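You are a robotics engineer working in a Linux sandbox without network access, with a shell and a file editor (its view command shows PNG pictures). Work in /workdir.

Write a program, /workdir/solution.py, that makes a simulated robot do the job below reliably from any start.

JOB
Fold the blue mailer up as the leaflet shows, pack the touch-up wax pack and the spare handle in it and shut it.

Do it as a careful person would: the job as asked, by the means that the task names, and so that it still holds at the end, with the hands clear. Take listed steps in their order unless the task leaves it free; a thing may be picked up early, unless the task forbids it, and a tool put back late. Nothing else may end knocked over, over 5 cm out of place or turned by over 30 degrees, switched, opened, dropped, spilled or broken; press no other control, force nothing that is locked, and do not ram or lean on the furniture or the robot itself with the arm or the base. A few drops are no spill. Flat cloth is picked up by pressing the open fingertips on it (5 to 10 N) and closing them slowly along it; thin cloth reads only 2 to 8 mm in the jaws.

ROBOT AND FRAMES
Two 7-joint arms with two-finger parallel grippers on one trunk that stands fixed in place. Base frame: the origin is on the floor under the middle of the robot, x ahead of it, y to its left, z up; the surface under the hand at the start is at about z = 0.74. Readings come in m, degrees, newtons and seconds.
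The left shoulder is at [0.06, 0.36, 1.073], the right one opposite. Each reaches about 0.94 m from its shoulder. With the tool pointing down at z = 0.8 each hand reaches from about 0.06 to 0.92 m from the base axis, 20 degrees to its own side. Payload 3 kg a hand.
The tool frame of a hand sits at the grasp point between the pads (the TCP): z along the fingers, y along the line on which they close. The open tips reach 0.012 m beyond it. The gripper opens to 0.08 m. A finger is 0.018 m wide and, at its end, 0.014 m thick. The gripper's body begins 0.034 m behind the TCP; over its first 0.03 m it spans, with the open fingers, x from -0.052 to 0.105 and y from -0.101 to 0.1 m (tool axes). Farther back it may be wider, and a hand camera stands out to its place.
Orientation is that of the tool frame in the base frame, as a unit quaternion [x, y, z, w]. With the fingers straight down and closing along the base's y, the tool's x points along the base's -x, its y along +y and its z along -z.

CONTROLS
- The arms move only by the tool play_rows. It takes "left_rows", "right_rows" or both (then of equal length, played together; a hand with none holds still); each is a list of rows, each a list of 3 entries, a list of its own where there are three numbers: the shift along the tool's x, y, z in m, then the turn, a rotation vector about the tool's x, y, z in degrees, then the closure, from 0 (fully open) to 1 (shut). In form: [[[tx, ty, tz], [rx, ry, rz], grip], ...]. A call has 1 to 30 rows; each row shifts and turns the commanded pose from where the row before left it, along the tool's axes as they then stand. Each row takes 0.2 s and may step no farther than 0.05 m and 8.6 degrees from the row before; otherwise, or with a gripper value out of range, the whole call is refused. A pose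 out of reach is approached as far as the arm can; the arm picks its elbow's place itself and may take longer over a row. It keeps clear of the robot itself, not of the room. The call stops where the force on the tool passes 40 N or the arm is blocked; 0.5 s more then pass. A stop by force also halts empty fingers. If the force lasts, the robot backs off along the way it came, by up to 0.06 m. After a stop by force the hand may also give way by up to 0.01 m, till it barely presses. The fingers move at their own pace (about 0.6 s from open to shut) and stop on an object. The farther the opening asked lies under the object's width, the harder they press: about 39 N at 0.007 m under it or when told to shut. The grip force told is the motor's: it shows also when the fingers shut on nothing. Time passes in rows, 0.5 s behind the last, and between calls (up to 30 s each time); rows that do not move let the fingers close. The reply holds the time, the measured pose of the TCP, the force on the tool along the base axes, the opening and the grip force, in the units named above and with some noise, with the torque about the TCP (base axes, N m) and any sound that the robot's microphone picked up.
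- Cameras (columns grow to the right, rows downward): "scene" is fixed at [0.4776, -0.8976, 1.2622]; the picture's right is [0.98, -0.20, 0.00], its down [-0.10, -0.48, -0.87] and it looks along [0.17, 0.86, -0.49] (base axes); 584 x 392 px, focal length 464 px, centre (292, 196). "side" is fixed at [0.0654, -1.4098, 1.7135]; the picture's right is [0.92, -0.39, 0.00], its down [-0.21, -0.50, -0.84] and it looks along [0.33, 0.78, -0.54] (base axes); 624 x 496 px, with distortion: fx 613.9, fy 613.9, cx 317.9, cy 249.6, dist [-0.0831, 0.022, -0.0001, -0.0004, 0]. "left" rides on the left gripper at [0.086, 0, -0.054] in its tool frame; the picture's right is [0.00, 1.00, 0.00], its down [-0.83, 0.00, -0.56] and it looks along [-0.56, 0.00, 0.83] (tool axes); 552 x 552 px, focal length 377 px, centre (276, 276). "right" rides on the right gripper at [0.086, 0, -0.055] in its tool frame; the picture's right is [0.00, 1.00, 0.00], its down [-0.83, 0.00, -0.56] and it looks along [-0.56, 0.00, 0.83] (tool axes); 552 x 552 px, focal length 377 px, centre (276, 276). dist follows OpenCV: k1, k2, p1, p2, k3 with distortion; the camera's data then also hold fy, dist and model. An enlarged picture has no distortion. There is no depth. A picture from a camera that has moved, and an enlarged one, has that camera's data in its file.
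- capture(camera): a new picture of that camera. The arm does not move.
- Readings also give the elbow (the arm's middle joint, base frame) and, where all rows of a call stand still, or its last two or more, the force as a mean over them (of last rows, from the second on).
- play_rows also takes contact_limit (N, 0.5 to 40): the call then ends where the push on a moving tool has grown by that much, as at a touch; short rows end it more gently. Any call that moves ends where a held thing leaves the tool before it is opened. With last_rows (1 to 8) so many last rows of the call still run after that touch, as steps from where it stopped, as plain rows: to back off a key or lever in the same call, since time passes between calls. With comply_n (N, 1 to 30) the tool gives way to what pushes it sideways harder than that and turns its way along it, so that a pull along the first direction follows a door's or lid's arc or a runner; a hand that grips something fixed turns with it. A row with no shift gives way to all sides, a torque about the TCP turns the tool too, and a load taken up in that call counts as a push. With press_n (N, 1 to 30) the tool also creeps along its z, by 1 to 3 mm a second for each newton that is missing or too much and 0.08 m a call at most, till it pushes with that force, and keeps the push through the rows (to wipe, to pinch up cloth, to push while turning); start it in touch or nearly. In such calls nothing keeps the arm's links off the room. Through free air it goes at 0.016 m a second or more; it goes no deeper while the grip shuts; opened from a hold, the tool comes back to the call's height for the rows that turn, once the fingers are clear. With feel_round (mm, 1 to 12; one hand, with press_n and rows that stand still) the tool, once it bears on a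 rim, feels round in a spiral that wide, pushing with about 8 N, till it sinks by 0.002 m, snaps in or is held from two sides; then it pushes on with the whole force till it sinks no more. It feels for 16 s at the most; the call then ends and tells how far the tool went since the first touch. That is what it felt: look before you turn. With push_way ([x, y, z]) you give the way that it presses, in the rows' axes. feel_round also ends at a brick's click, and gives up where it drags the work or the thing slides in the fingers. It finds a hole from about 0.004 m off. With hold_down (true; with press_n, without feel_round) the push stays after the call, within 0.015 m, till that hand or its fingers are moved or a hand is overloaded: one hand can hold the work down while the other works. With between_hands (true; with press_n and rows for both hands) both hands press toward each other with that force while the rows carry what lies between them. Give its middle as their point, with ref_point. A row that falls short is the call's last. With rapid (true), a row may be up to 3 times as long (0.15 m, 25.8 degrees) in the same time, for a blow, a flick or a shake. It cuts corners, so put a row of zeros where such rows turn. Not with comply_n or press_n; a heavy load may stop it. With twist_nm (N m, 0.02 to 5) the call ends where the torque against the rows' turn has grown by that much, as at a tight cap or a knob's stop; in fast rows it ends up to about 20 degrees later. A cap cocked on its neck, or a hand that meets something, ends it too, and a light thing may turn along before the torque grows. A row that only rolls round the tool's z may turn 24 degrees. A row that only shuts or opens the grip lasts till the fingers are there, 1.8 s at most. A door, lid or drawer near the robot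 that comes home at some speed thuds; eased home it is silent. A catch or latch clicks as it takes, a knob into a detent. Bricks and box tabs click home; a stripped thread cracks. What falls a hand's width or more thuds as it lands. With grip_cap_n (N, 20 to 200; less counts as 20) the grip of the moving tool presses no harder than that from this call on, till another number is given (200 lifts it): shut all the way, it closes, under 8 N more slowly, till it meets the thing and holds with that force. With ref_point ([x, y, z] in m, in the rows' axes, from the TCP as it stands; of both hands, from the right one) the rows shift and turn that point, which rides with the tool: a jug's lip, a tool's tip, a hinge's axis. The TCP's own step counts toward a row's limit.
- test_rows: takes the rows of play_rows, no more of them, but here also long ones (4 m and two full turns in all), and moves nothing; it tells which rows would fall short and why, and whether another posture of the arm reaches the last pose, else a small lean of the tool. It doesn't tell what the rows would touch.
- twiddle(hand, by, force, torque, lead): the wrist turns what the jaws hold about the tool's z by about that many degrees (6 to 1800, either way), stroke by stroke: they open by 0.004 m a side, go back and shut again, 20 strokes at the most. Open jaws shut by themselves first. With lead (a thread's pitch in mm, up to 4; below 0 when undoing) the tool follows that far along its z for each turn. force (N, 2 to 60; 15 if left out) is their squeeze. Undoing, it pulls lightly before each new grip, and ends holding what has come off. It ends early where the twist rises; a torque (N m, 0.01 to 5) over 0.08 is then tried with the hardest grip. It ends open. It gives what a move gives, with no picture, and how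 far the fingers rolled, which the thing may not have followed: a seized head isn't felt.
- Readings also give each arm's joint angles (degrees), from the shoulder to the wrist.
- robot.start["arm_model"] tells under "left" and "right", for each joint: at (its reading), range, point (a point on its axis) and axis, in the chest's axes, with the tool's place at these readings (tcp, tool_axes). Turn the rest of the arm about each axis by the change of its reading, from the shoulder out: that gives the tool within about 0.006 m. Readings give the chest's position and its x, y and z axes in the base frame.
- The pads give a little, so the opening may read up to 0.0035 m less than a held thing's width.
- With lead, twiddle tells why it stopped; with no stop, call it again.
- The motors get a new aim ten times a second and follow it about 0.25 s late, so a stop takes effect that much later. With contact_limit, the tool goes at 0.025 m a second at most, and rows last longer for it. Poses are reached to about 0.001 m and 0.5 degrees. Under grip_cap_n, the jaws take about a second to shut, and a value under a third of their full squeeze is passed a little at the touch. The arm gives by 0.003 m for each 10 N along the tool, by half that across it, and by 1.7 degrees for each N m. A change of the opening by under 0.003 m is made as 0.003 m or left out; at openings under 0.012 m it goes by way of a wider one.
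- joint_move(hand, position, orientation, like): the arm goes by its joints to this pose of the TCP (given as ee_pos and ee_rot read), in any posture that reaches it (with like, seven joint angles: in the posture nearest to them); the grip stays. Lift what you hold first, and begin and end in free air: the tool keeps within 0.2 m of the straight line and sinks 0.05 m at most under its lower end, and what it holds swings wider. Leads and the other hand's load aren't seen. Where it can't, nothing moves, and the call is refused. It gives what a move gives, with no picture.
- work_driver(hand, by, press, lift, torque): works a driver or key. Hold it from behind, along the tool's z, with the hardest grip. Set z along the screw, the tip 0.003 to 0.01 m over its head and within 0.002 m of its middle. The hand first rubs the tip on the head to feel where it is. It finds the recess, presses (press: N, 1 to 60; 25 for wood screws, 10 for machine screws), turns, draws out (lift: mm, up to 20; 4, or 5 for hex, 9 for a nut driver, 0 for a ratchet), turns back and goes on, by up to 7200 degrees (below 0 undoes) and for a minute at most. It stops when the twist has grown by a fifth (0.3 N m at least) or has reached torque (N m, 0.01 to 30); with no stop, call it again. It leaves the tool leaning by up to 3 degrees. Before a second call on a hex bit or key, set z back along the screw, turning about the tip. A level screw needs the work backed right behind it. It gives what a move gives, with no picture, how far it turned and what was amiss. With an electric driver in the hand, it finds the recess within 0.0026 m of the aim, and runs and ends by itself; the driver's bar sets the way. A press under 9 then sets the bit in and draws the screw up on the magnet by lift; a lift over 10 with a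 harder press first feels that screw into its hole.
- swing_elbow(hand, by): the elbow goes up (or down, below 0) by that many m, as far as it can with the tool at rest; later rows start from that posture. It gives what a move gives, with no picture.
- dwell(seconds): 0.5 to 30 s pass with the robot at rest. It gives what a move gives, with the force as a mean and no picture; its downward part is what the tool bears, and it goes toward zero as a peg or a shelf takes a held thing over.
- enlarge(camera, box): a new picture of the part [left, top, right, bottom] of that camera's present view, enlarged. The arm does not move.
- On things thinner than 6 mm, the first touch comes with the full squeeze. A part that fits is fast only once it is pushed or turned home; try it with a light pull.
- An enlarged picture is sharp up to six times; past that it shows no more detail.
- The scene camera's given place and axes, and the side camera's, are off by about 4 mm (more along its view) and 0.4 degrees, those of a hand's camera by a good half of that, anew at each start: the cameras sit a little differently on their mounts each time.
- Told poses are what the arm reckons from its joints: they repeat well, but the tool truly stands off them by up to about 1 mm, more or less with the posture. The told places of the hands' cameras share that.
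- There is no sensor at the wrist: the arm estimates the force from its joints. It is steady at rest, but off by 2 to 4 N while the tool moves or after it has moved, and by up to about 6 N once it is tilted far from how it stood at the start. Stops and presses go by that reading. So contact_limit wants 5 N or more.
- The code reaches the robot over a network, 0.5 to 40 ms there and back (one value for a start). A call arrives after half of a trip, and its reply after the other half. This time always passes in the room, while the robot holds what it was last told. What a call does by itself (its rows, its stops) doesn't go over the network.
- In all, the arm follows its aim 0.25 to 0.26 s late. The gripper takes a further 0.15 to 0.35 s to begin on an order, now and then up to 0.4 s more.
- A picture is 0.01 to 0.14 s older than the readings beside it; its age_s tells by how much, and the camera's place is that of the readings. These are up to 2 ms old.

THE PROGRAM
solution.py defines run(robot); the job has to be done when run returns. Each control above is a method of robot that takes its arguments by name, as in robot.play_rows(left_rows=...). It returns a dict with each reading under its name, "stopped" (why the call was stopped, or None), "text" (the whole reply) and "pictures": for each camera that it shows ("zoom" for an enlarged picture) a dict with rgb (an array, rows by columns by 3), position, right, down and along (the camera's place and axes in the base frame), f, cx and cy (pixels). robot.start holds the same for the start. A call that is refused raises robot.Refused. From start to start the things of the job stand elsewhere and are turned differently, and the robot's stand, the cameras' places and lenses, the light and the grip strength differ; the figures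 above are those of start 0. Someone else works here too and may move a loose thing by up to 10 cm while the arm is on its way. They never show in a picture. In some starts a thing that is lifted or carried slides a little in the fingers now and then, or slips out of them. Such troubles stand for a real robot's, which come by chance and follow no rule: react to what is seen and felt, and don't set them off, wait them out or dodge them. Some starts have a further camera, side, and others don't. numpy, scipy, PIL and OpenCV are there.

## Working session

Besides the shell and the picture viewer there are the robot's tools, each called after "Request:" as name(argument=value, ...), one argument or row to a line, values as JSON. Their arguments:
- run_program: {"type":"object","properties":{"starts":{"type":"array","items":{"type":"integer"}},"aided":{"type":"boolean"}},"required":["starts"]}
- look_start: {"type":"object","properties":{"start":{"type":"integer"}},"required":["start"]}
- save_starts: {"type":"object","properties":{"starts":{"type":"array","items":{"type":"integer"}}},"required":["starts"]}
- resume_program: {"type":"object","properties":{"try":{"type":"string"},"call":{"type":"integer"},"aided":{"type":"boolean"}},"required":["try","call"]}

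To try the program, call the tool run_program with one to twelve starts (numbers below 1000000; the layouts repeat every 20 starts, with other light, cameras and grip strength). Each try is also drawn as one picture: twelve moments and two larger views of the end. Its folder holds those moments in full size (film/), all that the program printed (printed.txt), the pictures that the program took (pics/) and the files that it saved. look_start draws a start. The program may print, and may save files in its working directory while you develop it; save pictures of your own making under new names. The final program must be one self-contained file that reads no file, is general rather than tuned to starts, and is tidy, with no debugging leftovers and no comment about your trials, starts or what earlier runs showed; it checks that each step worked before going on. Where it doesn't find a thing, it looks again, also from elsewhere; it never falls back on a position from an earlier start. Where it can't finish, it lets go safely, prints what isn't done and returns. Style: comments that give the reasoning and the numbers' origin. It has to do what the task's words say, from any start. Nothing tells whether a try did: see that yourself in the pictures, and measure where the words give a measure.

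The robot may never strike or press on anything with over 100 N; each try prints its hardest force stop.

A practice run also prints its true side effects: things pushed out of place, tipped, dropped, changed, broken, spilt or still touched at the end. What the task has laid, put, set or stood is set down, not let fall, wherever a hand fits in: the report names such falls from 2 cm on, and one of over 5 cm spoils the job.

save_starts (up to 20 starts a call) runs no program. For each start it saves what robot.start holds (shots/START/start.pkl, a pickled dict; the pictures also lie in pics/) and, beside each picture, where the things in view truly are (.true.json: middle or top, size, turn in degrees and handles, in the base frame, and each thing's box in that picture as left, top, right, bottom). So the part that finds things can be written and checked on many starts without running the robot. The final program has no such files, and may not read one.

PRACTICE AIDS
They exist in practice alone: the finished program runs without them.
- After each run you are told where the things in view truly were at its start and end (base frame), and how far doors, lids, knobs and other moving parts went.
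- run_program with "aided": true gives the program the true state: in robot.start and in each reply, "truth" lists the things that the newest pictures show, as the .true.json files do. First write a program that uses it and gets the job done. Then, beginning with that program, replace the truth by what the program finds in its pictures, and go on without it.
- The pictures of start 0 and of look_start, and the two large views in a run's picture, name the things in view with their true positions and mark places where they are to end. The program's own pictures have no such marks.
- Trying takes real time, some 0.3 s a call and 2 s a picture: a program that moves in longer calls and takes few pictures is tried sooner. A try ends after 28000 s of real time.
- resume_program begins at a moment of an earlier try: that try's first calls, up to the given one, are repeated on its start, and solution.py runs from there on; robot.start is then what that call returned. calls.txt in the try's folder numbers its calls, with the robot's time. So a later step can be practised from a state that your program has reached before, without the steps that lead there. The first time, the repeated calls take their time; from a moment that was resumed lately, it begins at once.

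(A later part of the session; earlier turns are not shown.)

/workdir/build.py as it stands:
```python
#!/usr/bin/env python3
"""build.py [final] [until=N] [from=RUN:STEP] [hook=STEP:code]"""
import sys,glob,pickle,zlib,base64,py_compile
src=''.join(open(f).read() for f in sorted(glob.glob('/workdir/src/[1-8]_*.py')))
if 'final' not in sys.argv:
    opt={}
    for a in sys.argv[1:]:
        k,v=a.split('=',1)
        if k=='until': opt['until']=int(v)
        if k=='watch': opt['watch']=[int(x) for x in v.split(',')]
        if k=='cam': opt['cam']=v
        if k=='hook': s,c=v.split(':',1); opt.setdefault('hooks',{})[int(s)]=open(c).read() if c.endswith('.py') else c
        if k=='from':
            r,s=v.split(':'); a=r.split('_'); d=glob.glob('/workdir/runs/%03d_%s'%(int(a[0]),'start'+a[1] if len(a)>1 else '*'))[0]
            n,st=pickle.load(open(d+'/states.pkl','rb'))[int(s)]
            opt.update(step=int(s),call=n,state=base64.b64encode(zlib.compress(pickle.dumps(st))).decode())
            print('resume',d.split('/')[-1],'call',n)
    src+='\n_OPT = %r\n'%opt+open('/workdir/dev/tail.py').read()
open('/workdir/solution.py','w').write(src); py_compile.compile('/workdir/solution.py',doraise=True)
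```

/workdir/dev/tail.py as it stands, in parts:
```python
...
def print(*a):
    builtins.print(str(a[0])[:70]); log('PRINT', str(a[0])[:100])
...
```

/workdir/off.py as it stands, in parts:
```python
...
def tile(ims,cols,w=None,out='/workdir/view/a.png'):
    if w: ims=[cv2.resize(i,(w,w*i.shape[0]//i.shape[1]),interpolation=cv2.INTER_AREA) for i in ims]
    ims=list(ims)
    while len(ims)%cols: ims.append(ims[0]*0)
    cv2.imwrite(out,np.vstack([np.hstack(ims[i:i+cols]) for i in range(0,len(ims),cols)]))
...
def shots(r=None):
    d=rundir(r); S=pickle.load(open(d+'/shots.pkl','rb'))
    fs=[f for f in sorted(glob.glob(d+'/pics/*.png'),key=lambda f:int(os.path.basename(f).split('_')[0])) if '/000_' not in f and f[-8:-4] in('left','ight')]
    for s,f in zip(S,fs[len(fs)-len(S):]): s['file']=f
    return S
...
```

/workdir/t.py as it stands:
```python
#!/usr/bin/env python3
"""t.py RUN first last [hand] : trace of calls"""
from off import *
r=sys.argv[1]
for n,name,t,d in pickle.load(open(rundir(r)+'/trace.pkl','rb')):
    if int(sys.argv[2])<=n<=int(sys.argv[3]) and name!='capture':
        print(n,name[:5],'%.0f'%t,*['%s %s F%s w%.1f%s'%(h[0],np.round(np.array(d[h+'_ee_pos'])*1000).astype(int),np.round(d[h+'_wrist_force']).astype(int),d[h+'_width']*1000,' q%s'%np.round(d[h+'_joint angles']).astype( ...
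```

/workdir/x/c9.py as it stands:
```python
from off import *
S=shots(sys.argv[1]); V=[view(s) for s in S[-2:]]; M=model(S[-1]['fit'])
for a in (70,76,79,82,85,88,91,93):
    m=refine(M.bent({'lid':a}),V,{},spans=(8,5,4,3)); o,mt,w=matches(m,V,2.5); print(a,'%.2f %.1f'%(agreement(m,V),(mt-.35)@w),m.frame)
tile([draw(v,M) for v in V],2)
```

Request:
resume_program(
  try="059_start35",
  call=516,
  aided=true,
)

```text
start 35: the program ran to its end; ended at 1174 s after 220 calls; force stops 0; side effects: none; picture: runs/063_start35/film.png
truly, at the start (base frame, m): blue mailer middle [0.694, -0.038, 0.741], turned 135.0 degrees; touch-up wax pack middle [0.878, -0.341, 0.749], turned 117.0 degrees; blue mailer inside top [0.691, -0.04, 0.743], turned 135.0 degrees; spare handle middle [0.771, 0.381, 0.749], turned 7.0 degrees; blue mailer left lid wing middle [0.65, -0.23, 0.741], turned to 0.0 degrees (shut 90.0, open 0.0); blue mailer left back ear middle [0.716, -0.177, 0.741], turned to 0.0 degrees (shut 90.0, open 0.0); blue mailer lid middle [0.576, -0.157, 0.741], turned to -0.0 degrees (shut 90.0, open 0.0); blue mailer tuck flap middle [0.52, -0.213, 0.741], turned to -0.0 degrees (shut 90.0, open 0.0); blue mailer back wall middle [0.634, -0.098, 0.741], turned to -0.0 degrees (shut 90.0, open 0.0); blue mailer left outer wall middle [0.782, -0.125, 0.741], turned to -0.0 degrees (shut 90.0, open 0.0); blue mailer left wall top middle [0.806, -0.149, 0.741], turned to 0.0 degrees (shut 90.0, open 0.0); blue mailer left inner wall middle [0.83, -0.172, 0.741], turned to 0.0 degrees (shut 90.0, open 0.0); blue mailer right front ear middle [0.672, 0.102, 0.741], turned to -0.0 degrees (shut 90.0, open 0.0); blue mailer right lid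 wing middle [0.502, -0.083, 0.741], turned to 0.0 degrees (shut 90.0, open 0.0); blue mailer right inner wall middle [0.558, 0.097, 0.741], turned to 0.0 degrees (shut 90.0, open 0.0); blue mailer right wall top middle [0.582, 0.074, 0.741], turned to 0.0 degrees (shut 90.0, open 0.0)
truly, at the end (base frame, m): blue mailer middle [0.637, -0.003, 0.741], turned -92.0 degrees; touch-up wax pack middle [0.648, -0.004, 0.752], turned -91.0 degrees; blue mailer inside top [0.641, -0.004, 0.743], turned -92.0 degrees; spare handle middle [0.61, -0.001, 0.752], turned 82.0 degrees; blue mailer left wall top middle [0.639, 0.087, 0.803], turned to 80.0 degrees (shut 90.0, open 0.0); blue mailer right wall top middle [0.634, -0.094, 0.803], turned to 88.3 degrees (shut 90.0, open 0.0); blue mailer left lid wing middle [0.636, 0.077, 0.787], turned to 93.5 degrees (shut 90.0, open 0.0); blue mailer right lid wing middle [0.632, -0.084, 0.787], turned to 93.5 degrees (shut 90.0, open 0.0); blue mailer left back ear middle [0.669, 0.086, 0.77], turned to 89.5 degrees (shut 90.0, open 0.0); blue mailer right back ear middle [0.664, -0.094, 0.77], turned to 89.5 degrees (shut 90.0, open 0.0); blue mailer left outer wall middle [0.639, 0.09, 0.772], turned to 89.6 degrees (shut 90.0, open 0.0); blue mailer left inner wall middle [0.639, 0.083, 0.774], turned to 99.3 degrees (shut 90.0, open 0.0); blue mailer right outer wall middle [0.634, -0.097, 0.772], turned to 89.5 degrees (shut 90.0, open 0.0); blue mailer right inner wall middle [0.634, -0.09, 0.773], turned to 91.0 degrees (shut 90.0, open 0.0); blue mailer lid middle [0.637, -0.003, 0.809], turned to 81.4 degrees (shut 90.0, open 0.0); blue mailer left front ear middle [0.609, 0.087, 0.771], turned to 89.5 degrees (shut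 90.0, open 0.0)
truly, parts that move: blue mailer left lid wing turns from 90 (shut) to 0 (open) degrees: 0 at the start, -0.1 to 163 on the way, 93.5 at the end; blue mailer left back ear turns from 90 (shut) to 0 (open) degrees: 0 at the start, -27.4 to 147 on the way, 89.5 at the end; blue mailer lid turns from 90 (shut) to 0 (open) degrees: -0 at the start, -106 to 81.6 on the way, 81.4 at the end; blue mailer tuck flap turns from 90 (shut) to 0 (open) degrees: -0 at the start, -1.9 to 115.3 on the way, 97.2 at the end; blue mailer back wall turns from 90 (shut) to 0 (open) degrees: -0 at the start, -0 to 147.8 on the way, 91.2 at the end; blue mailer left outer wall turns from 90 (shut) to 0 (open) degrees: -0 at the start, -0 to 90.4 on the way, 89.6 at the end; blue mailer left wall top turns from 90 (shut) to 0 (open) degrees: 0 at the start, 0 to 99.4 on the way, 80 at the end; blue mailer left inner wall turns from 90 (shut) to 0 (open) degrees: 0 at the start, 0 to 99.5 on the way, 99.3 at the end
shutting the lid: it stands at 82 degrees only
shutting the lid: it stands at 82 degrees only
shutting the lid: it stands at 82 degrees only
shutting the lid: it stands at 82 degrees only
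Not done: shutting the lid
```

```bash
cd /workdir && grep -B1 "PRINT\|reach\|REFUS" runs/063*/log.txt | cut -c1-110; ./r x/c9.py 63; ./build.py
```

```text
  v7,8 0.76 1s (637.3 0.5 -90.4) err[-1.5 -1.7 0.1] F94 L82 B90 be+89 be-89 fe-89 fe+89 o+90 t+81(88) i+98(91)
PRINT shutting the lid: it stands at 82 degrees only
--
  v15,16 0.76 1s (635.8 -1.3 -91.1) err[-1.0 -1.2 0.1] F98 L82 B91 be+89 be-89 fe-89 fe+89 o+90 t+81(88) i+98(
PRINT shutting the lid: it stands at 82 degrees only
--
  v23,24 0.76 1s (635.3 -1.8 -91.5) err[-1.2 -1.8 0.0] F98 L82 B90 be+89 be-89 fe-89 fe+89 o+90 t+81(88) i+98(
PRINT shutting the lid: it stands at 82 degrees only
--
  v31,32 0.76 1s (635.2 -2.1 -91.4) err[-1.2 -1.5 0.1] F98 L82 B90 be+89 be-89 fe-89 fe+89 o+90 t+81(88) i+98(
PRINT shutting the lid: it stands at 82 degrees only
PRINT Not done: shutting the lid
70 0.48 32.0 (635.2 -1.5 -91.4)
76 0.49 37.4 (635.2 -1.5 -91.4)
79 0.59 65.1 (635.3 -1.5 -91.4)
82 0.76 99.5 (635.3 -1.7 -91.4)
85 0.58 64.9 (635.2 -1.5 -91.4)
88 0.52 46.1 (635.2 -1.5 -91.4)
91 0.53 36.1 (635.2 -1.5 -91.4)
93 0.53 45.6 (635.2 -1.5 -91.4)
```

Request:
run_program(
  starts=[21,30,32,33,36,37,38],
  aided=true,
)

```text
start 21: the program ran to its end; ended at 986 s after 592 calls; force stops 0; side effects: none; picture: runs/064_start21/film.png
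truly, at the start (base frame, m): blue mailer middle [0.618, 0.028, 0.741], turned -172.0 degrees; touch-up wax pack middle [0.531, -0.269, 0.749], turned -47.0 degrees; blue mailer inside top [0.618, 0.024, 0.743], turned -172.0 degrees; spare handle middle [0.684, 0.35, 0.749], turned 131.0 degrees; blue mailer tuck flap middle [0.654, -0.216, 0.741], turned to -0.0 degrees (shut 90.0, open 0.0); blue mailer front wall middle [0.606, 0.112, 0.741], turned to 0.0 degrees (shut 90.0, open 0.0); blue mailer right front ear middle [0.493, 0.094, 0.741], turned to -0.0 degrees (shut 90.0, open 0.0); blue mailer lid middle [0.643, -0.137, 0.741], turned to -0.0 degrees (shut 90.0, open 0.0); blue mailer right lid wing middle [0.539, -0.153, 0.741], turned to 0.0 degrees (shut 90.0, open 0.0); blue mailer left lid wing middle [0.746, -0.122, 0.741], turned to 0.0 degrees (shut 90.0, open 0.0); blue mailer left front ear middle [0.718, 0.127, 0.741], turned to -0.0 degrees (shut 90.0, open 0.0); blue mailer back wall middle [0.63, -0.055, 0.741], turned to -0.0 degrees (shut 90.0, open 0.0); blue mailer right outer wall middle [0.495, 0.01, 0.741], turned to -0.0 degrees (shut 90.0, open 0.0); blue mailer right back ear middle [0.518, -0.071, 0.741], turned to 0.0 degrees (shut 90.0, open 0.0); blue mailer right wall top middle [0.462, 0.005, 0.741], turned to -0.0 degrees (shut 90.0, open 0.0); blue mailer right inner wall middle [0.429, 0.0, 0.741], turned to -0.0 degrees (shut 90.0, open 0.0)
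truly, at the end (base frame, m): blue mailer middle [0.606, -0.006, 0.741], turned -91.0 degrees; touch-up wax pack middle [0.631, -0.01, 0.752], turned 88.0 degrees; blue mailer inside top [0.61, -0.006, 0.743], turned -91.0 degrees; spare handle middle [0.595, -0.002, 0.752], turned 88.0 degrees; blue mailer left wall top middle [0.608, 0.084, 0.803], turned to 89.1 degrees (shut 90.0, open 0.0); blue mailer right wall top middle [0.604, -0.096, 0.803], turned to 88.6 degrees (shut 90.0, open 0.0); blue mailer left back ear middle [0.637, 0.084, 0.77], turned to 89.5 degrees (shut 90.0, open 0.0); blue mailer right back ear middle [0.634, -0.097, 0.77], turned to 89.5 degrees (shut 90.0, open 0.0); blue mailer left lid wing middle [0.608, 0.074, 0.778], turned to 94.0 degrees (shut 90.0, open 0.0); blue mailer right lid wing middle [0.606, -0.087, 0.778], turned to 93.6 degrees (shut 90.0, open 0.0); blue mailer left outer wall middle [0.608, 0.088, 0.772], turned to 89.5 degrees (shut 90.0, open 0.0); blue mailer right outer wall middle [0.604, -0.1, 0.772], turned to 89.5 degrees (shut 90.0, open 0.0); blue mailer left inner wall middle [0.607, 0.08, 0.773], turned to 90.3 degrees (shut 90.0, open 0.0); blue mailer right inner wall middle [0.604, -0.092, 0.773], turned to 90.7 degrees (shut 90.0, open 0.0); blue mailer left front ear middle [0.577, 0.085, 0.771], turned to 89.5 degrees (shut 90.0, open 0.0); blue mailer right front ear middle [0.574, -0.096, 0.771], turned to 89.5 degrees (shut 90.0, open 0.0)
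truly, parts that move: blue mailer tuck flap turns from 90 (shut) to 0 (open) degrees: -0 at the start, -1.4 to 117.2 on the way, 88.3 at the end; blue mailer front wall turns from 90 (shut) to 0 (open) degrees: 0 at the start, 0 to 133.7 on the way, 89.2 at the end; blue mailer right front ear turns from 90 (shut) to 0 (open) degrees: -0 at the start, -0 to 155.3 on the way, 89.5 at the end; blue mailer lid turns from 90 (shut) to 0 (open) degrees: -0 at the start, -106.3 to 91.3 on the way, 91.3 at the end; blue mailer right lid wing turns from 90 (shut) to 0 (open) degrees: 0 at the start, -0.1 to 162.9 on the way, 93.6 at the end; blue mailer left lid wing turns from 90 (shut) to 0 (open) degrees: 0 at the start, 0 to 163.7 on the way, 94 at the end; blue mailer left front ear turns from 90 (shut) to 0 (open) degrees: -0 at the start, -0.4 to 152.2 on the way, 89.5 at the end; blue mailer back wall turns from 90 (shut) to 0 (open) degrees: -0 at the start, -0 to 148.4 on the way, 91.2 at the end
The mailer is folded, packed and shut.

start 30: the program ran to its end; ended at 1064 s after 663 calls; force stops 1, the hardest at 40 N; side effects: none; picture: runs/064_start30/film.png
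truly, at the start (base frame, m): blue mailer middle [0.719, -0.121, 0.741], turned 117.0 degrees; touch-up wax pack middle [0.651, -0.392, 0.749], turned -32.0 degrees; blue mailer inside top [0.716, -0.123, 0.743], turned 117.0 degrees; spare handle middle [0.641, 0.242, 0.749], turned 126.0 degrees; blue mailer left lid wing middle [0.616, -0.29, 0.741], turned to 0.0 degrees (shut 90.0, open 0.0); blue mailer left back ear middle [0.696, -0.26, 0.741], turned to 0.0 degrees (shut 90.0, open 0.0); blue mailer lid middle [0.57, -0.196, 0.741], turned to -0.0 degrees (shut 90.0, open 0.0); blue mailer tuck flap middle [0.499, -0.232, 0.741], turned to -0.0 degrees (shut 90.0, open 0.0); blue mailer back wall middle [0.644, -0.159, 0.741], turned to -0.0 degrees (shut 90.0, open 0.0); blue mailer left outer wall middle [0.775, -0.232, 0.741], turned to -0.0 degrees (shut 90.0, open 0.0); blue mailer left wall top middle [0.79, -0.262, 0.741], turned to 0.0 degrees (shut 90.0, open 0.0); blue mailer left inner wall middle [0.805, -0.292, 0.741], turned to 0.0 degrees (shut 90.0, open 0.0); blue mailer right inner wall middle [0.634, 0.05, 0.741], turned to 0.0 degrees (shut 90.0, open 0.0); blue mailer right lid wing middle [0.523, -0.103, 0.741], turned to 0.0 degrees (shut 90.0, open 0.0); blue mailer right wall top middle [0.649, 0.02, 0.741], turned to 0.0 degrees (shut 90.0, open 0.0); blue mailer right back ear middle [0.594, -0.057, 0.741], turned to 0.0 degrees (shut 90.0, open 0.0)
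truly, at the end (base frame, m): blue mailer middle [0.636, 0.003, 0.741], turned -90.0 degrees; touch-up wax pack middle [0.648, 0.0, 0.752], turned 91.0 degrees; blue mailer inside top [0.64, 0.003, 0.743], turned -90.0 degrees; spare handle middle [0.63, 0.21, 0.757], turned 95.0 degrees; blue mailer right lid wing middle [0.726, -0.077, 0.847], turned to 92.9 degrees (shut 90.0, open 0.0); blue mailer left lid wing middle [0.726, 0.085, 0.847], turned to 90.9 degrees (shut 90.0, open 0.0); blue mailer right wall top middle [0.636, -0.087, 0.803], turned to 88.6 degrees (shut 90.0, open 0.0); blue mailer left wall top middle [0.636, 0.094, 0.803], turned to 88.3 degrees (shut 90.0, open 0.0); blue mailer right outer wall middle [0.636, -0.09, 0.772], turned to 89.5 degrees (shut 90.0, open 0.0); blue mailer left outer wall middle [0.636, 0.097, 0.772], turned to 89.5 degrees (shut 90.0, open 0.0); blue mailer right front ear middle [0.605, -0.087, 0.771], turned to 89.5 degrees (shut 90.0, open 0.0); blue mailer right inner wall middle [0.636, -0.083, 0.773], turned to 90.8 degrees (shut 90.0, open 0.0); blue mailer tuck flap middle [0.783, 0.004, 0.879], turned to 59.3 degrees (shut 90.0, open 0.0); blue mailer left inner wall middle [0.636, 0.09, 0.773], turned to 91.0 degrees (shut 90.0, open 0.0); blue mailer left front ear middle [0.605, 0.093, 0.771], turned to 89.5 degrees (shut 90.0, open 0.0); blue mailer right back ear middle [0.666, -0.087, 0.771], turned to 89.5 degrees (shut 90.0, open 0.0)
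truly, parts that move: blue mailer left lid wing turns from 90 (shut) to 0 (open) degrees: 0 at the start, 0 to 158.2 on the way, 90.9 at the end; blue mailer left back ear turns from 90 (shut) to 0 (open) degrees: 0 at the start, -27.8 to 147.3 on the way, 89.5 at the end; blue mailer lid turns from 90 (shut) to 0 (open) degrees: -0 at the start, -106 to 15.1 on the way, -61.1 at the end; blue mailer tuck flap turns from 90 (shut) to 0 (open) degrees: -0 at the start, -3.7 to 106.5 on the way, 59.3 at the end; blue mailer back wall turns from 90 (shut) to 0 (open) degrees: -0 at the start, -0 to 148.4 on the way, 89.6 at the end; blue mailer left outer wall turns from 90 (shut) to 0 (open) degrees: -0 at the start, -0 to 90.4 on the way, 89.5 at the end; blue mailer left wall top turns from 90 (shut) to 0 (open) degrees: 0 at the start, 0 to 99.3 on the way, 88.3 at the end; blue mailer left inner wall turns from 90 (shut) to 0 (open) degrees: 0 at the start, 0 to 109.2 on the way, 91 at the end
folding the front wall: stopped in row 4 (right hand): the force on th
packing the handle: stopped in row 9 (left hand): the held thing left 
packing the handle: the handle is not to be seen
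packing the handle: the handle is not to be seen
packing the handle: the handle is not to be seen
Not done: packing the handle, shutting the lid

start 32: the program ran to its end; ended at 1017 s after 607 calls; force stops 0; side effects: none; picture: runs/064_start32/film.png
truly, at the start (base frame, m): blue mailer middle [0.593, -0.059, 0.741], turned -67.0 degrees; touch-up wax pack middle [0.524, -0.449, 0.749], turned -76.0 degrees; blue mailer inside top [0.597, -0.058, 0.743], turned -67.0 degrees; spare handle middle [0.656, 0.232, 0.749], turned 56.0 degrees; blue mailer right inner wall middle [0.666, -0.236, 0.741], turned to 0.0 degrees (shut 90.0, open 0.0); blue mailer left back ear middle [0.626, 0.078, 0.741], turned to 0.0 degrees (shut 90.0, open 0.0); blue mailer left wall top middle [0.532, 0.087, 0.741], turned to 0.0 degrees (shut 90.0, open 0.0); blue mailer right wall top middle [0.654, -0.205, 0.741], turned to 0.0 degrees (shut 90.0, open 0.0); blue mailer left inner wall middle [0.52, 0.117, 0.741], turned to 0.0 degrees (shut 90.0, open 0.0); blue mailer left outer wall middle [0.545, 0.055, 0.741], turned to -0.0 degrees (shut 90.0, open 0.0); blue mailer right front ear middle [0.56, -0.196, 0.741], turned to -0.0 degrees (shut 90.0, open 0.0); blue mailer right outer wall middle [0.641, -0.174, 0.741], turned to -0.0 degrees (shut 90.0, open 0.0); blue mailer left lid wing middle [0.708, 0.102, 0.741], turned to 0.0 degrees (shut 90.0, open 0.0); blue mailer left front ear middle [0.473, 0.014, 0.741], turned to -0.0 degrees (shut 90.0, open 0.0); blue mailer back wall middle [0.671, -0.027, 0.741], turned to -0.0 degrees (shut 90.0, open 0.0); blue mailer right back ear middle [0.713, -0.132, 0.741], turned to 0.0 degrees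 (shut 90.0, open 0.0)
truly, at the end (base frame, m): blue mailer middle [0.6, -0.004, 0.741], turned -91.0 degrees; touch-up wax pack middle [0.625, -0.006, 0.752], turned 89.0 degrees; blue mailer inside top [0.604, -0.004, 0.743], turned -91.0 degrees; spare handle middle [0.589, -0.001, 0.752], turned 88.0 degrees; blue mailer left wall top middle [0.602, 0.087, 0.803], turned to 88.7 degrees (shut 90.0, open 0.0); blue mailer right wall top middle [0.599, -0.094, 0.803], turned to 88.3 degrees (shut 90.0, open 0.0); blue mailer left back ear middle [0.631, 0.086, 0.77], turned to 89.5 degrees (shut 90.0, open 0.0); blue mailer right back ear middle [0.628, -0.094, 0.77], turned to 89.5 degrees (shut 90.0, open 0.0); blue mailer left lid wing middle [0.603, 0.077, 0.778], turned to 92.3 degrees (shut 90.0, open 0.0); blue mailer right lid wing middle [0.6, -0.084, 0.778], turned to 93.0 degrees (shut 90.0, open 0.0); blue mailer left outer wall middle [0.602, 0.09, 0.772], turned to 89.5 degrees (shut 90.0, open 0.0); blue mailer left inner wall middle [0.602, 0.083, 0.773], turned to 90.7 degrees (shut 90.0, open 0.0); blue mailer right outer wall middle [0.599, -0.097, 0.772], turned to 89.5 degrees (shut 90.0, open 0.0); blue mailer right inner wall middle [0.599, -0.09, 0.773], turned to 91.1 degrees (shut 90.0, open 0.0); blue mailer left front ear middle [0.571, 0.087, 0.771], turned to 89.5 degrees (shut 90.0, open 0.0); blue mailer right front ear middle [0.568, -0.093, 0.771], turned to 89.5 degrees (shut 90.0, open 0.0)
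truly, parts that move: blue mailer right inner wall turns from 90 (shut) to 0 (open) degrees: 0 at the start, 0 to 108.5 on the way, 91.1 at the end; blue mailer left back ear turns from 90 (shut) to 0 (open) degrees: 0 at the start, -28.8 to 152.9 on the way, 89.5 at the end; blue mailer left wall top turns from 90 (shut) to 0 (open) degrees: 0 at the start, -0.1 to 99.4 on the way, 88.7 at the end; blue mailer right wall top turns from 90 (shut) to 0 (open) degrees: 0 at the start, 0 to 97.4 on the way, 88.3 at the end; blue mailer left inner wall turns from 90 (shut) to 0 (open) degrees: 0 at the start, 0 to 110.8 on the way, 90.7 at the end; blue mailer left outer wall turns from 90 (shut) to 0 (open) degrees: -0 at the start, -0.3 to 90.4 on the way, 89.5 at the end; blue mailer right front ear turns from 90 (shut) to 0 (open) degrees: -0 at the start, -0 to 151.3 on the way, 89.5 at the end; blue mailer right outer wall turns from 90 (shut) to 0 (open) degrees: -0 at the start, -0 to 90.4 on the way, 89.5 at the end
The mailer is folded, packed and shut.

start 33: the program ran to its end; ended at 955 s after 577 calls; force stops 0; side effects: none; picture: runs/064_start33/film.png
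truly, at the start (base frame, m): blue mailer middle [0.615, -0.113, 0.741], turned -167.0 degrees; touch-up wax pack middle [0.705, -0.484, 0.749], turned 38.0 degrees; blue mailer inside top [0.616, -0.117, 0.743], turned -167.0 degrees; spare handle middle [0.554, 0.245, 0.749], turned -91.0 degrees; blue mailer right back ear middle [0.523, -0.219, 0.741], turned to 0.0 degrees (shut 90.0, open 0.0); blue mailer right inner wall middle [0.429, -0.156, 0.741], turned to -0.0 degrees (shut 90.0, open 0.0); blue mailer right lid wing middle [0.551, -0.3, 0.741], turned to 0.0 degrees (shut 90.0, open 0.0); blue mailer right wall top middle [0.461, -0.148, 0.741], turned to -0.0 degrees (shut 90.0, open 0.0); blue mailer right outer wall middle [0.494, -0.141, 0.741], turned to -0.0 degrees (shut 90.0, open 0.0); blue mailer left front ear middle [0.707, -0.006, 0.741], turned to -0.0 degrees (shut 90.0, open 0.0); blue mailer front wall middle [0.596, -0.031, 0.741], turned to 0.0 degrees (shut 90.0, open 0.0); blue mailer back wall middle [0.634, -0.195, 0.741], turned to -0.0 degrees (shut 90.0, open 0.0); blue mailer lid middle [0.653, -0.276, 0.741], turned to -0.0 degrees (shut 90.0, open 0.0); blue mailer right front ear middle [0.486, -0.057, 0.741], turned to -0.0 degrees (shut 90.0, open 0.0); blue mailer left outer wall middle [0.736, -0.085, 0.741], turned to -0.0 degrees (shut 90.0, open 0.0); blue mailer left wall top middle [0.769, -0.077, 0.741], turned to 0.0 degrees (shut 90.0, open 0.0)
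truly, at the end (base frame, m): blue mailer middle [0.603, -0.003, 0.741], turned -90.0 degrees; touch-up wax pack middle [0.629, -0.007, 0.752], turned 90.0 degrees; blue mailer inside top [0.607, -0.003, 0.743], turned -90.0 degrees; spare handle middle [0.594, -0.002, 0.752], turned 89.0 degrees; blue mailer right wall top middle [0.602, -0.093, 0.803], turned to 87.9 degrees (shut 90.0, open 0.0); blue mailer left wall top middle [0.604, 0.087, 0.803], turned to 88.1 degrees (shut 90.0, open 0.0); blue mailer right back ear middle [0.632, -0.093, 0.77], turned to 89.5 degrees (shut 90.0, open 0.0); blue mailer left back ear middle [0.634, 0.087, 0.77], turned to 89.5 degrees (shut 90.0, open 0.0); blue mailer right lid wing middle [0.603, -0.084, 0.778], turned to 92.5 degrees (shut 90.0, open 0.0); blue mailer left lid wing middle [0.605, 0.078, 0.778], turned to 93.3 degrees (shut 90.0, open 0.0); blue mailer right outer wall middle [0.602, -0.096, 0.772], turned to 89.5 degrees (shut 90.0, open 0.0); blue mailer left outer wall middle [0.604, 0.091, 0.772], turned to 89.5 degrees (shut 90.0, open 0.0); blue mailer right inner wall middle [0.602, -0.089, 0.773], turned to 91.5 degrees (shut 90.0, open 0.0); blue mailer left inner wall middle [0.604, 0.083, 0.773], turned to 91.2 degrees (shut 90.0, open 0.0); blue mailer left front ear middle [0.573, 0.087, 0.771], turned to 89.5 degrees (shut 90.0, open 0.0); blue mailer right front ear middle [0.572, -0.093, 0.771], turned to 89.5 degrees (shut 90.0, open 0.0)
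truly, parts that move: blue mailer right back ear turns from 90 (shut) to 0 (open) degrees: 0 at the start, -27.2 to 152.2 on the way, 89.5 at the end; blue mailer right inner wall turns from 90 (shut) to 0 (open) degrees: -0 at the start, -0 to 108.3 on the way, 91.5 at the end; blue mailer right lid wing turns from 90 (shut) to 0 (open) degrees: 0 at the start, 0 to 161.2 on the way, 92.5 at the end; blue mailer right wall top turns from 90 (shut) to 0 (open) degrees: -0 at the start, -0.1 to 97.1 on the way, 87.9 at the end; blue mailer right outer wall turns from 90 (shut) to 0 (open) degrees: -0 at the start, -0.4 to 90.4 on the way, 89.5 at the end; blue mailer left front ear turns from 90 (shut) to 0 (open) degrees: -0 at the start, -0.7 to 149.7 on the way, 89.5 at the end; blue mailer front wall turns from 90 (shut) to 0 (open) degrees: 0 at the start, 0 to 134.6 on the way, 89.2 at the end; blue mailer back wall turns from 90 (shut) to 0 (open) degrees: -0 at the start, -0 to 147.8 on the way, 91.2 at the end
The mailer is folded, packed and shut.

start 36: the program ran to its end; ended at 1032 s after 631 calls; force stops 0; side effects: none; picture: runs/064_start36/film.png
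truly, at the start (base frame, m): blue mailer middle [0.646, -0.15, 0.741], turned -112.0 degrees; touch-up wax pack middle [0.704, -0.405, 0.749], turned 20.0 degrees; blue mailer inside top [0.65, -0.152, 0.743], turned -112.0 degrees; spare handle middle [0.593, 0.144, 0.749], turned -134.0 degrees; blue mailer right inner wall middle [0.576, -0.328, 0.741], turned to 0.0 degrees (shut 90.0, open 0.0); blue mailer right wall top middle [0.588, -0.297, 0.741], turned to 0.0 degrees (shut 90.0, open 0.0); blue mailer right front ear middle [0.527, -0.225, 0.741], turned to -0.0 degrees (shut 90.0, open 0.0); blue mailer right outer wall middle [0.601, -0.265, 0.741], turned to -0.0 degrees (shut 90.0, open 0.0); blue mailer left front ear middle [0.61, -0.014, 0.741], turned to -0.0 degrees (shut 90.0, open 0.0); blue mailer right back ear middle [0.682, -0.286, 0.741], turned to 0.0 degrees (shut 90.0, open 0.0); blue mailer front wall middle [0.568, -0.119, 0.741], turned to 0.0 degrees (shut 90.0, open 0.0); blue mailer left outer wall middle [0.691, -0.035, 0.741], turned to -0.0 degrees (shut 90.0, open 0.0); blue mailer left wall top middle [0.704, -0.003, 0.741], turned to 0.0 degrees (shut 90.0, open 0.0); blue mailer left inner wall middle [0.716, 0.028, 0.741], turned to 0.0 degrees (shut 90.0, open 0.0); blue mailer back wall middle [0.725, -0.181, 0.741], turned to -0.0 degrees (shut 90.0, open 0.0); blue mailer right lid wing middle [0.764, -0.309, 0.741], turned to 0.0 degrees (shut 90.0, open 0.0)
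truly, at the end (base frame, m): blue mailer middle [0.635, -0.001, 0.741], turned -90.0 degrees; touch-up wax pack middle [0.66, -0.001, 0.752], turned 91.0 degrees; blue mailer inside top [0.639, -0.001, 0.743], turned -90.0 degrees; spare handle middle [0.624, 0.002, 0.752], turned 91.0 degrees; blue mailer right wall top middle [0.635, -0.091, 0.803], turned to 89.7 degrees (shut 90.0, open 0.0); blue mailer left wall top middle [0.635, 0.089, 0.803], turned to 88.3 degrees (shut 90.0, open 0.0); blue mailer right back ear middle [0.665, -0.091, 0.77], turned to 89.5 degrees (shut 90.0, open 0.0); blue mailer left back ear middle [0.665, 0.089, 0.77], turned to 89.5 degrees (shut 90.0, open 0.0); blue mailer right lid wing middle [0.636, -0.082, 0.778], turned to 93.5 degrees (shut 90.0, open 0.0); blue mailer left lid wing middle [0.636, 0.08, 0.778], turned to 92.5 degrees (shut 90.0, open 0.0); blue mailer right outer wall middle [0.635, -0.095, 0.772], turned to 89.5 degrees (shut 90.0, open 0.0); blue mailer right inner wall middle [0.635, -0.088, 0.773], turned to 89.6 degrees (shut 90.0, open 0.0); blue mailer left outer wall middle [0.635, 0.092, 0.772], turned to 89.5 degrees (shut 90.0, open 0.0); blue mailer left inner wall middle [0.635, 0.085, 0.773], turned to 91.0 degrees (shut 90.0, open 0.0); blue mailer right front ear middle [0.605, -0.091, 0.771], turned to 89.5 degrees (shut 90.0, open 0.0); blue mailer left front ear middle [0.605, 0.089, 0.771], turned to 89.5 degrees (shut 90.0, open 0.0)
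truly, parts that move: blue mailer right inner wall turns from 90 (shut) to 0 (open) degrees: 0 at the start, 0 to 100.3 on the way, 89.6 at the end; blue mailer right wall top turns from 90 (shut) to 0 (open) degrees: 0 at the start, -0.1 to 96 on the way, 89.7 at the end; blue mailer right front ear turns from 90 (shut) to 0 (open) degrees: -0 at the start, -0 to 154.7 on the way, 89.5 at the end; blue mailer right outer wall turns from 90 (shut) to 0 (open) degrees: -0 at the start, -1 to 90.4 on the way, 89.5 at the end; blue mailer left front ear turns from 90 (shut) to 0 (open) degrees: -0 at the start, -0 to 151.5 on the way, 89.5 at the end; blue mailer right back ear turns from 90 (shut) to 0 (open) degrees: 0 at the start, -27.4 to 150.4 on the way, 89.5 at the end; blue mailer front wall turns from 90 (shut) to 0 (open) degrees: 0 at the start, 0 to 132.8 on the way, 89.2 at the end; blue mailer left outer wall turns from 90 (shut) to 0 (open) degrees: -0 at the start, -0.1 to 90.4 on the way, 89.5 at the end
The mailer is folded, packed and shut.

start 37: the program ran to its end; ended at 1054 s after 650 calls; force stops 1, the hardest at 40 N; side effects: none; picture: runs/064_start37/film.png
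truly, at the start (base frame, m): blue mailer middle [0.561, -0.113, 0.741], turned -79.0 degrees; touch-up wax pack middle [0.794, -0.278, 0.749], turned 121.0 degrees; blue mailer inside top [0.565, -0.112, 0.743], turned -79.0 degrees; spare handle middle [0.777, 0.221, 0.749], turned -84.0 degrees; blue mailer right inner wall middle [0.597, -0.301, 0.741], turned to 0.0 degrees (shut 90.0, open 0.0); blue mailer left inner wall middle [0.525, 0.074, 0.741], turned to 0.0 degrees (shut 90.0, open 0.0); blue mailer left lid wing middle [0.706, 0.021, 0.741], turned to 0.0 degrees (shut 90.0, open 0.0); blue mailer left back ear middle [0.621, 0.014, 0.741], turned to 0.0 degrees (shut 90.0, open 0.0); blue mailer right wall top middle [0.591, -0.268, 0.741], turned to 0.0 degrees (shut 90.0, open 0.0); blue mailer left wall top middle [0.532, 0.042, 0.741], turned to 0.0 degrees (shut 90.0, open 0.0); blue mailer right outer wall middle [0.585, -0.235, 0.741], turned to -0.0 degrees (shut 90.0, open 0.0); blue mailer right front ear middle [0.501, -0.241, 0.741], turned to -0.0 degrees (shut 90.0, open 0.0); blue mailer left outer wall middle [0.538, 0.009, 0.741], turned to -0.0 degrees (shut 90.0, open 0.0); blue mailer right back ear middle [0.664, -0.209, 0.741], turned to 0.0 degrees (shut 90.0, open 0.0); blue mailer lid middle [0.726, -0.082, 0.741], turned to -0.0 degrees (shut 90.0, open 0.0); blue mailer right lid wing middle [0.746, -0.184, 0.741], turned to 0.0 degrees (shut 90.0, open 0.0)
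truly, at the end (base frame, m): blue mailer middle [0.601, -0.002, 0.741], turned -90.0 degrees; touch-up wax pack middle [0.628, -0.003, 0.752], turned -91.0 degrees; blue mailer inside top [0.605, -0.002, 0.743], turned -90.0 degrees; spare handle middle [0.592, -0.003, 0.752], turned 89.0 degrees; blue mailer right wall top middle [0.601, -0.092, 0.803], turned to 84.4 degrees (shut 90.0, open 0.0); blue mailer left wall top middle [0.601, 0.088, 0.803], turned to 88.6 degrees (shut 90.0, open 0.0); blue mailer right back ear middle [0.631, -0.092, 0.77], turned to 89.5 degrees (shut 90.0, open 0.0); blue mailer left back ear middle [0.631, 0.088, 0.77], turned to 89.5 degrees (shut 90.0, open 0.0); blue mailer right lid wing middle [0.602, -0.083, 0.778], turned to 92.9 degrees (shut 90.0, open 0.0); blue mailer left lid wing middle [0.602, 0.078, 0.778], turned to 94.8 degrees (shut 90.0, open 0.0); blue mailer right outer wall middle [0.601, -0.096, 0.772], turned to 89.6 degrees (shut 90.0, open 0.0); blue mailer left outer wall middle [0.601, 0.091, 0.772], turned to 89.5 degrees (shut 90.0, open 0.0); blue mailer right inner wall middle [0.601, -0.089, 0.773], turned to 94.8 degrees (shut 90.0, open 0.0); blue mailer left inner wall middle [0.601, 0.084, 0.773], turned to 90.7 degrees (shut 90.0, open 0.0); blue mailer right front ear middle [0.571, -0.092, 0.771], turned to 89.5 degrees (shut 90.0, open 0.0); blue mailer left front ear middle [0.57, 0.088, 0.771], turned to 89.5 degrees (shut 90.0, open 0.0)
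truly, parts that move: blue mailer right inner wall turns from 90 (shut) to 0 (open) degrees: 0 at the start, 0 to 101.8 on the way, 94.8 at the end; blue mailer left inner wall turns from 90 (shut) to 0 (open) degrees: 0 at the start, 0 to 108.9 on the way, 90.7 at the end; blue mailer left lid wing turns from 90 (shut) to 0 (open) degrees: 0 at the start, -1 to 165 on the way, 94.8 at the end; blue mailer left back ear turns from 90 (shut) to 0 (open) degrees: 0 at the start, -28.3 to 153.3 on the way, 89.5 at the end; blue mailer right wall top turns from 90 (shut) to 0 (open) degrees: 0 at the start, 0 to 97.2 on the way, 84.4 at the end; blue mailer left wall top turns from 90 (shut) to 0 (open) degrees: 0 at the start, -0.1 to 99.4 on the way, 88.6 at the end; blue mailer right outer wall turns from 90 (shut) to 0 (open) degrees: -0 at the start, -0 to 90.4 on the way, 89.6 at the end; blue mailer right front ear turns from 90 (shut) to 0 (open) degrees: -0 at the start, -0.2 to 151.5 on the way, 89.5 at the end
folding the front wall: stopped in row 15 (right hand): the force on t
The mailer is folded, packed and shut.

start 38: the program ran to its end; ended at 967 s after 581 calls; force stops 0; side effects: none; picture: runs/064_start38/film.png
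truly, at the start (base frame, m): blue mailer middle [0.621, -0.169, 0.741], turned -107.0 degrees; touch-up wax pack middle [0.806, -0.45, 0.749], turned 116.0 degrees; blue mailer inside top [0.625, -0.17, 0.743], turned -107.0 degrees; spare handle middle [0.691, 0.171, 0.749], turned -17.0 degrees; blue mailer left front ear middle [0.574, -0.036, 0.741], turned to -0.0 degrees (shut 90.0, open 0.0); blue mailer left wall top middle [0.666, -0.018, 0.741], turned to 0.0 degrees (shut 90.0, open 0.0); blue mailer right front ear middle [0.509, -0.254, 0.741], turned to -0.0 degrees (shut 90.0, open 0.0); blue mailer left inner wall middle [0.676, 0.014, 0.741], turned to 0.0 degrees (shut 90.0, open 0.0); blue mailer right wall top middle [0.576, -0.32, 0.741], turned to 0.0 degrees (shut 90.0, open 0.0); blue mailer right inner wall middle [0.567, -0.352, 0.741], turned to 0.0 degrees (shut 90.0, open 0.0); blue mailer left outer wall middle [0.657, -0.05, 0.741], turned to -0.0 degrees (shut 90.0, open 0.0); blue mailer right outer wall middle [0.586, -0.288, 0.741], turned to -0.0 degrees (shut 90.0, open 0.0); blue mailer front wall middle [0.541, -0.145, 0.741], turned to 0.0 degrees (shut 90.0, open 0.0); blue mailer right back ear middle [0.669, -0.302, 0.741], turned to 0.0 degrees (shut 90.0, open 0.0); blue mailer left back ear middle [0.733, -0.084, 0.741], turned to 0.0 degrees (shut 90.0, open 0.0); blue mailer back wall middle [0.703, -0.193, 0.741], turned to -0.0 degrees (shut 90.0, open 0.0)
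truly, at the end (base frame, m): blue mailer middle [0.643, -0.004, 0.741], turned -90.0 degrees; touch-up wax pack middle [0.669, -0.008, 0.752], turned 87.0 degrees; blue mailer inside top [0.647, -0.004, 0.743], turned -90.0 degrees; spare handle middle [0.634, -0.003, 0.752], turned 87.0 degrees; blue mailer left wall top middle [0.644, 0.086, 0.803], turned to 88.6 degrees (shut 90.0, open 0.0); blue mailer right wall top middle [0.643, -0.094, 0.803], turned to 87.9 degrees (shut 90.0, open 0.0); blue mailer right back ear middle [0.672, -0.095, 0.77], turned to 89.5 degrees (shut 90.0, open 0.0); blue mailer left back ear middle [0.673, 0.086, 0.77], turned to 89.5 degrees (shut 90.0, open 0.0); blue mailer left lid wing middle [0.645, 0.076, 0.778], turned to 93.7 degrees (shut 90.0, open 0.0); blue mailer right lid wing middle [0.644, -0.085, 0.778], turned to 93.6 degrees (shut 90.0, open 0.0); blue mailer left outer wall middle [0.644, 0.089, 0.772], turned to 89.5 degrees (shut 90.0, open 0.0); blue mailer right outer wall middle [0.643, -0.098, 0.772], turned to 89.5 degrees (shut 90.0, open 0.0); blue mailer left inner wall middle [0.644, 0.082, 0.773], turned to 90.7 degrees (shut 90.0, open 0.0); blue mailer right inner wall middle [0.643, -0.091, 0.773], turned to 91.5 degrees (shut 90.0, open 0.0); blue mailer left front ear middle [0.613, 0.086, 0.771], turned to 89.5 degrees (shut 90.0, open 0.0); blue mailer right front ear middle [0.612, -0.094, 0.771], turned to 89.5 degrees (shut 90.0, open 0.0)
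truly, parts that move: blue mailer left front ear turns from 90 (shut) to 0 (open) degrees: -0 at the start, -0.8 to 150.1 on the way, 89.5 at the end; blue mailer left wall top turns from 90 (shut) to 0 (open) degrees: 0 at the start, 0 to 98.1 on the way, 88.6 at the end; blue mailer right front ear turns from 90 (shut) to 0 (open) degrees: -0 at the start, -0.8 to 150.1 on the way, 89.5 at the end; blue mailer left inner wall turns from 90 (shut) to 0 (open) degrees: 0 at the start, 0 to 111.1 on the way, 90.7 at the end; blue mailer right wall top turns from 90 (shut) to 0 (open) degrees: 0 at the start, -0.1 to 97.6 on the way, 87.9 at the end; blue mailer right inner wall turns from 90 (shut) to 0 (open) degrees: 0 at the start, 0 to 108.5 on the way, 91.5 at the end; blue mailer left outer wall turns from 90 (shut) to 0 (open) degrees: -0 at the start, -0.2 to 90.4 on the way, 89.5 at the end; blue mailer right outer wall turns from 90 (shut) to 0 (open) degrees: -0 at the start, -0.9 to 90.4 on the way, 89.5 at the end
The mailer is folded, packed and shut.
```

```bash
cd /workdir; ./S 64 130 | grep -v "row 1 \["
```

```text
#### 064_start21
== 6 turning the box to the robot  #189 t=307 peak=28
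== 20 shutting the lid  #536 t=896 peak=3
PRINT The mailer is folded, packed and shut.
END #592 t=986 peak=17 cpu=19
#### 064_start30
== 3 folding the front wall  #52 t=68 peak=3
  STOP #71 stopped in row 4 (right hand): the force on the tool passed its limit at 40 N (the reading [ 1.  -1.7  0.9] [-2.3 -1.6 
PRINT folding the front wall: stopped in row 4 (right hand): the force on the tool passed its limit at 40 
== 6 turning the box to the robot  #216 t=342 peak=29
== 19 packing the handle  #527 t=888 peak=5
PRINT packing the handle: stopped in row 9 (left hand): the held thing left the tool; the commanded pose i
PRINT packing the handle: the handle is not to be seen
PRINT packing the handle: the handle is not to be seen
PRINT packing the handle: the handle is not to be seen
PRINT Not done: packing the handle, shutting the lid
END #663 t=1064 peak=4 cpu=21
#### 064_start32
== 6 turning the box to the robot  #215 t=344 peak=29
== 20 shutting the lid  #548 t=922 peak=3
PRINT The mailer is folded, packed and shut.
END #607 t=1017 peak=16 cpu=19
#### 064_start33
== 6 turning the box to the robot  #175 t=286 peak=28
== 20 shutting the lid  #526 t=873 peak=3
PRINT The mailer is folded, packed and shut.
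END #577 t=955 peak=18 cpu=18
#### 064_start36
== 6 turning the box to the robot  #234 t=358 peak=30
== 20 shutting the lid  #573 t=942 peak=3
PRINT The mailer is folded, packed and shut.
END #631 t=1032 peak=19 cpu=20
#### 064_start37
== 3 folding the front wall  #53 t=69 peak=3
  STOP #74 stopped in row 15 (right hand): the force on the tool passed its limit at 40 N (the readin [ 0.8  0.2 -0.2] [-0.1 -0.6 
PRINT folding the front wall: stopped in row 15 (right hand): the force on the tool passed its limit at 40
== 6 turning the box to the robot  #241 t=368 peak=31
== 20 shutting the lid  #591 t=961 peak=3
PRINT The mailer is folded, packed and shut.
END #650 t=1054 peak=19 cpu=20
#### 064_start38
== 3 folding the front wall  #35 t=51 peak=3
== 6 turning the box to the robot  #173 t=289 peak=29
== 20 shutting the lid  #527 t=879 peak=3
PRINT The mailer is folded, packed and shut.
END #581 t=967 peak=19 cpu=19
```

```bash
cd /workdir; ls runs | tail -3; grep -A22 "== 19" runs/064_start30/log.txt | cut -c1-130; ./t.py 64_30 535 556 left; echo; ./t.py 64_30 64 73 "A=front wall"; echo; ./t.py 64_37 68 76 "A=front wall"
```

```text
064_start36
064_start37
064_start38
== 19 packing the handle  #527 t=888 peak=5
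  v80,81 0.78 0s (636.5 3.3 -89.9) err[0.0 0.5 0.1] F90 L-62 B90 be+89 be-89 fe-89 fe+89 o+90 t+88 i+91 o-90 t-88 i-91 w-90 w+94 T
  v82 handle (668.4 411.1 177.6) 0.92 ([0.669, 0.412, 0.749], 177.0)
  v83 handle (668.5 411.4 177.5) 0.91 ([0.669, 0.412, 0.749], 177.0)
  v84 0.89 0s (636.5 5.0 -90.2) err[-1.7 0.5 -0.2] F89 L-62 B90 be+89 be-89 fe-89 fe+89 o+90 t+88 i+91 o-90 t-88 i-91 w-92 w+91 T5
  STOP #551 stopped in row 9 (left hand): the held thing left the tool; the commanded pose is now the  [ 0.3 -0.9  0.3] [-3.3  0.7
PRINT packing the handle: stopped in row 9 (left hand): the held thing left the tool; the commanded pose i
  v85,86 0.78 0s (636.5 4.5 -90.0) err[-1.2 0.5 0.0] F90 L-62 B90 be+89 be-89 fe-89 fe+89 o+90 t+88 i+91 o-90 t-88 i-91 w-91 w+92 
  v88,89,90,91 handle (630.0 201.3 85.4) 0.48 ([0.63, 0.21, 0.757], 95.0)
  v92,93,94,95 handle (632.1 208.0 88.1) 0.44 ([0.63, 0.21, 0.757], 95.0)
PRINT packing the handle: the handle is not to be seen
  v96,97 0.78 0s (636.6 4.5 -89.9) err[-1.2 0.6 0.1] F90 L-62 B90 be+89 be-89 fe-89 fe+89 o+90 t+88 i+91 o-90 t-88 i-91 w-91 w+92 
  v99,100,101,102 handle (629.2 201.4 85.5) 0.47 ([0.63, 0.21, 0.757], 95.0)
  v103,104,105,106 handle (632.2 207.8 88.7) 0.45 ([0.63, 0.21, 0.757], 95.0)
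PRINT packing the handle: the handle is not to be seen
  v107,108 0.78 0s (636.7 4.6 -89.9) err[-1.3 0.7 0.1] F90 L-62 B90 be+89 be-89 fe-89 fe+89 o+90 t+88 i+91 o-90 t-88 i-91 w-91 w+9
  v110,111,112,113 handle (629.8 199.2 84.4) 0.47 ([0.63, 0.21, 0.757], 95.0)
  v114,115,116,117 handle (631.4 206.7 87.5) 0.43 ([0.63, 0.21, 0.757], 95.0)
PRINT packing the handle: the handle is not to be seen
PRINT Not done: packing the handle, shutting the lid
END #663 t=1064 peak=4 cpu=21
535 play_ 899 l [670 425 832] F[ 0 -2  1] w79.8
536 play_ 900 l [669 425 832] F[ 0 -2  1] w79.8
537 dwell 901 l [670 426 832] F[ 0 -2  1] w79.8
539 play_ 902 l [670 425 832] F[-1 -3  0] w79.8
540 dwell 903 l [670 425 832] F[-1 -2  0] w79.8
542 play_ 904 l [670 425 832] F[-1 -3  0] w79.8
543 play_ 905 l [669 426 788] F[ 0 -1  0] w26.1
544 play_ 906 l [669 426 763] F[ 0 -1  1] w26.1
545 play_ 908 l [669 426 763] F[ 0 -1  1] w8.4
546 play_ 909 l [669 426 763] F[ 0 -1  1] w5.4
547 play_ 910 l [669 426 763] F[ 0 -2  1] w5.4
548 play_ 913 l [620 293 788] F[ 0 -1 -1] w5.4
549 dwell 914 l [620 293 788] F[ 0 -2 -1] w5.4
551 play_ 916 l [622 188 873] F[ 0 -1  0] w0.0
552 dwell 918 l [621 188 873] F[ 1 -1  0] w0.0
553 play_ 920 l [612 188 942] F[ 0 -2  0] w0.0
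554 play_ 921 l [ 612  188 1006] F[-1 -2 -1] w0.0
555 play_ 923 l [ 613  169 1058] F[ 0 -2  0] w80.1
556 joint 924 l [ 613  169 1057] F[ 0 -2  0] w80.1

64 play_ 88 l [717  54 822] F[-1 -2  0] w0.0 r [ 552 -316  821] F[0 1 1] w0.0 0.0
65 dwell 90 l [717  54 822] F[-1 -2  0] w0.0 r [ 552 -316  821] F[0 1 1] w0.0 0.0
67 dwell 90 l [717  54 822] F[-1 -2  0] w0.0 r [ 552 -316  821] F[0 1 1] w0.0 0.0
69 play_ 92 l [717  54 773] F[-1 -1  1] w0.0 r [ 553 -317  771] F[-3  0  1] w0.0 0.0
70 play_ 93 l [716  54 752] F[ 0 -1  1] w0.0 r [ 552 -317  752] F[-3 -1  2] w0.0 0.0
71 play_ 94 l [714  49 753] F[ 1 -2  1] w0.0 r [ 553 -313  752] F[-2 -2  1] w9.0 0.0
72 play_ 97 l [714  49 823] F[-1 -2  1] w0.0 r [ 553 -313  752] F[-2 -1  1] w0.0 0.0
73 play_ 98 l [ 715   49 1005] F[ 0 -2  0] w0.0 r [ 553 -313  753] F[-2 -1  1] w0.0 None

69 dwell 90 l [608  55 822] F[ 0 -2 -1] w0.0 r [ 521 -286  822] F[ 0 -1  0] w0.0 0.0
71 play_ 92 l [607  55 772] F[0 1 0] w0.0 r [ 522 -286  772] F[-1  1  2] w0.0 0.0
72 play_ 93 l [608  55 753] F[0 2 0] w0.0 r [ 521 -286  753] F[0 0 2] w0.0 0.0
73 play_ 94 l [602  47 752] F[0 0 0] w0.0 r [ 527 -277  753] F[-1  0  0] w0.0 0.0
74 play_ 98 l [451  63 753] F[1 0 0] w0.0 r [ 594 -239  752] F[ 0 -1  0] w0.0 0.0
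75 play_ 100 l [451  64 822] F[ 1  1 -2] w0.0 r [ 594 -239  752] F[0 0 0] w0.0 0.0
76 play_ 102 l [ 450   63 1006] F[1 0 0] w0.0 r [ 594 -239  752] F[0 0 0] w0.0 0.0
```

```bash
cd /workdir && cat > x/c10.py <<'E'
from off import *
S=shots('64_30'); ks=[k for k,s in enumerate(S) if s['call']>545][:6]
print(ks,[S[k]['call'] for k in ks]); print(S[ks[-1]]['truth']['spare handle'])
tile([cv2.imread(S[k]['file']) for k in ks],3,440)
E
./r x/c10.py
```

```text
[84, 85, 86, 87, 88, 89] [550, 558, 560, 564, 570, 572]
{'name': 'spare handle', 'centre': [0.63, 0.21, 0.757], 'size': [0.125, 0.033, 0.018], 'yaw': 95.0, 'tilt': 90, 'foot_top_z': [0.74, 0.773], 'handles': [[0.63, 0.21, 0.771]], 't': 941.8}
```

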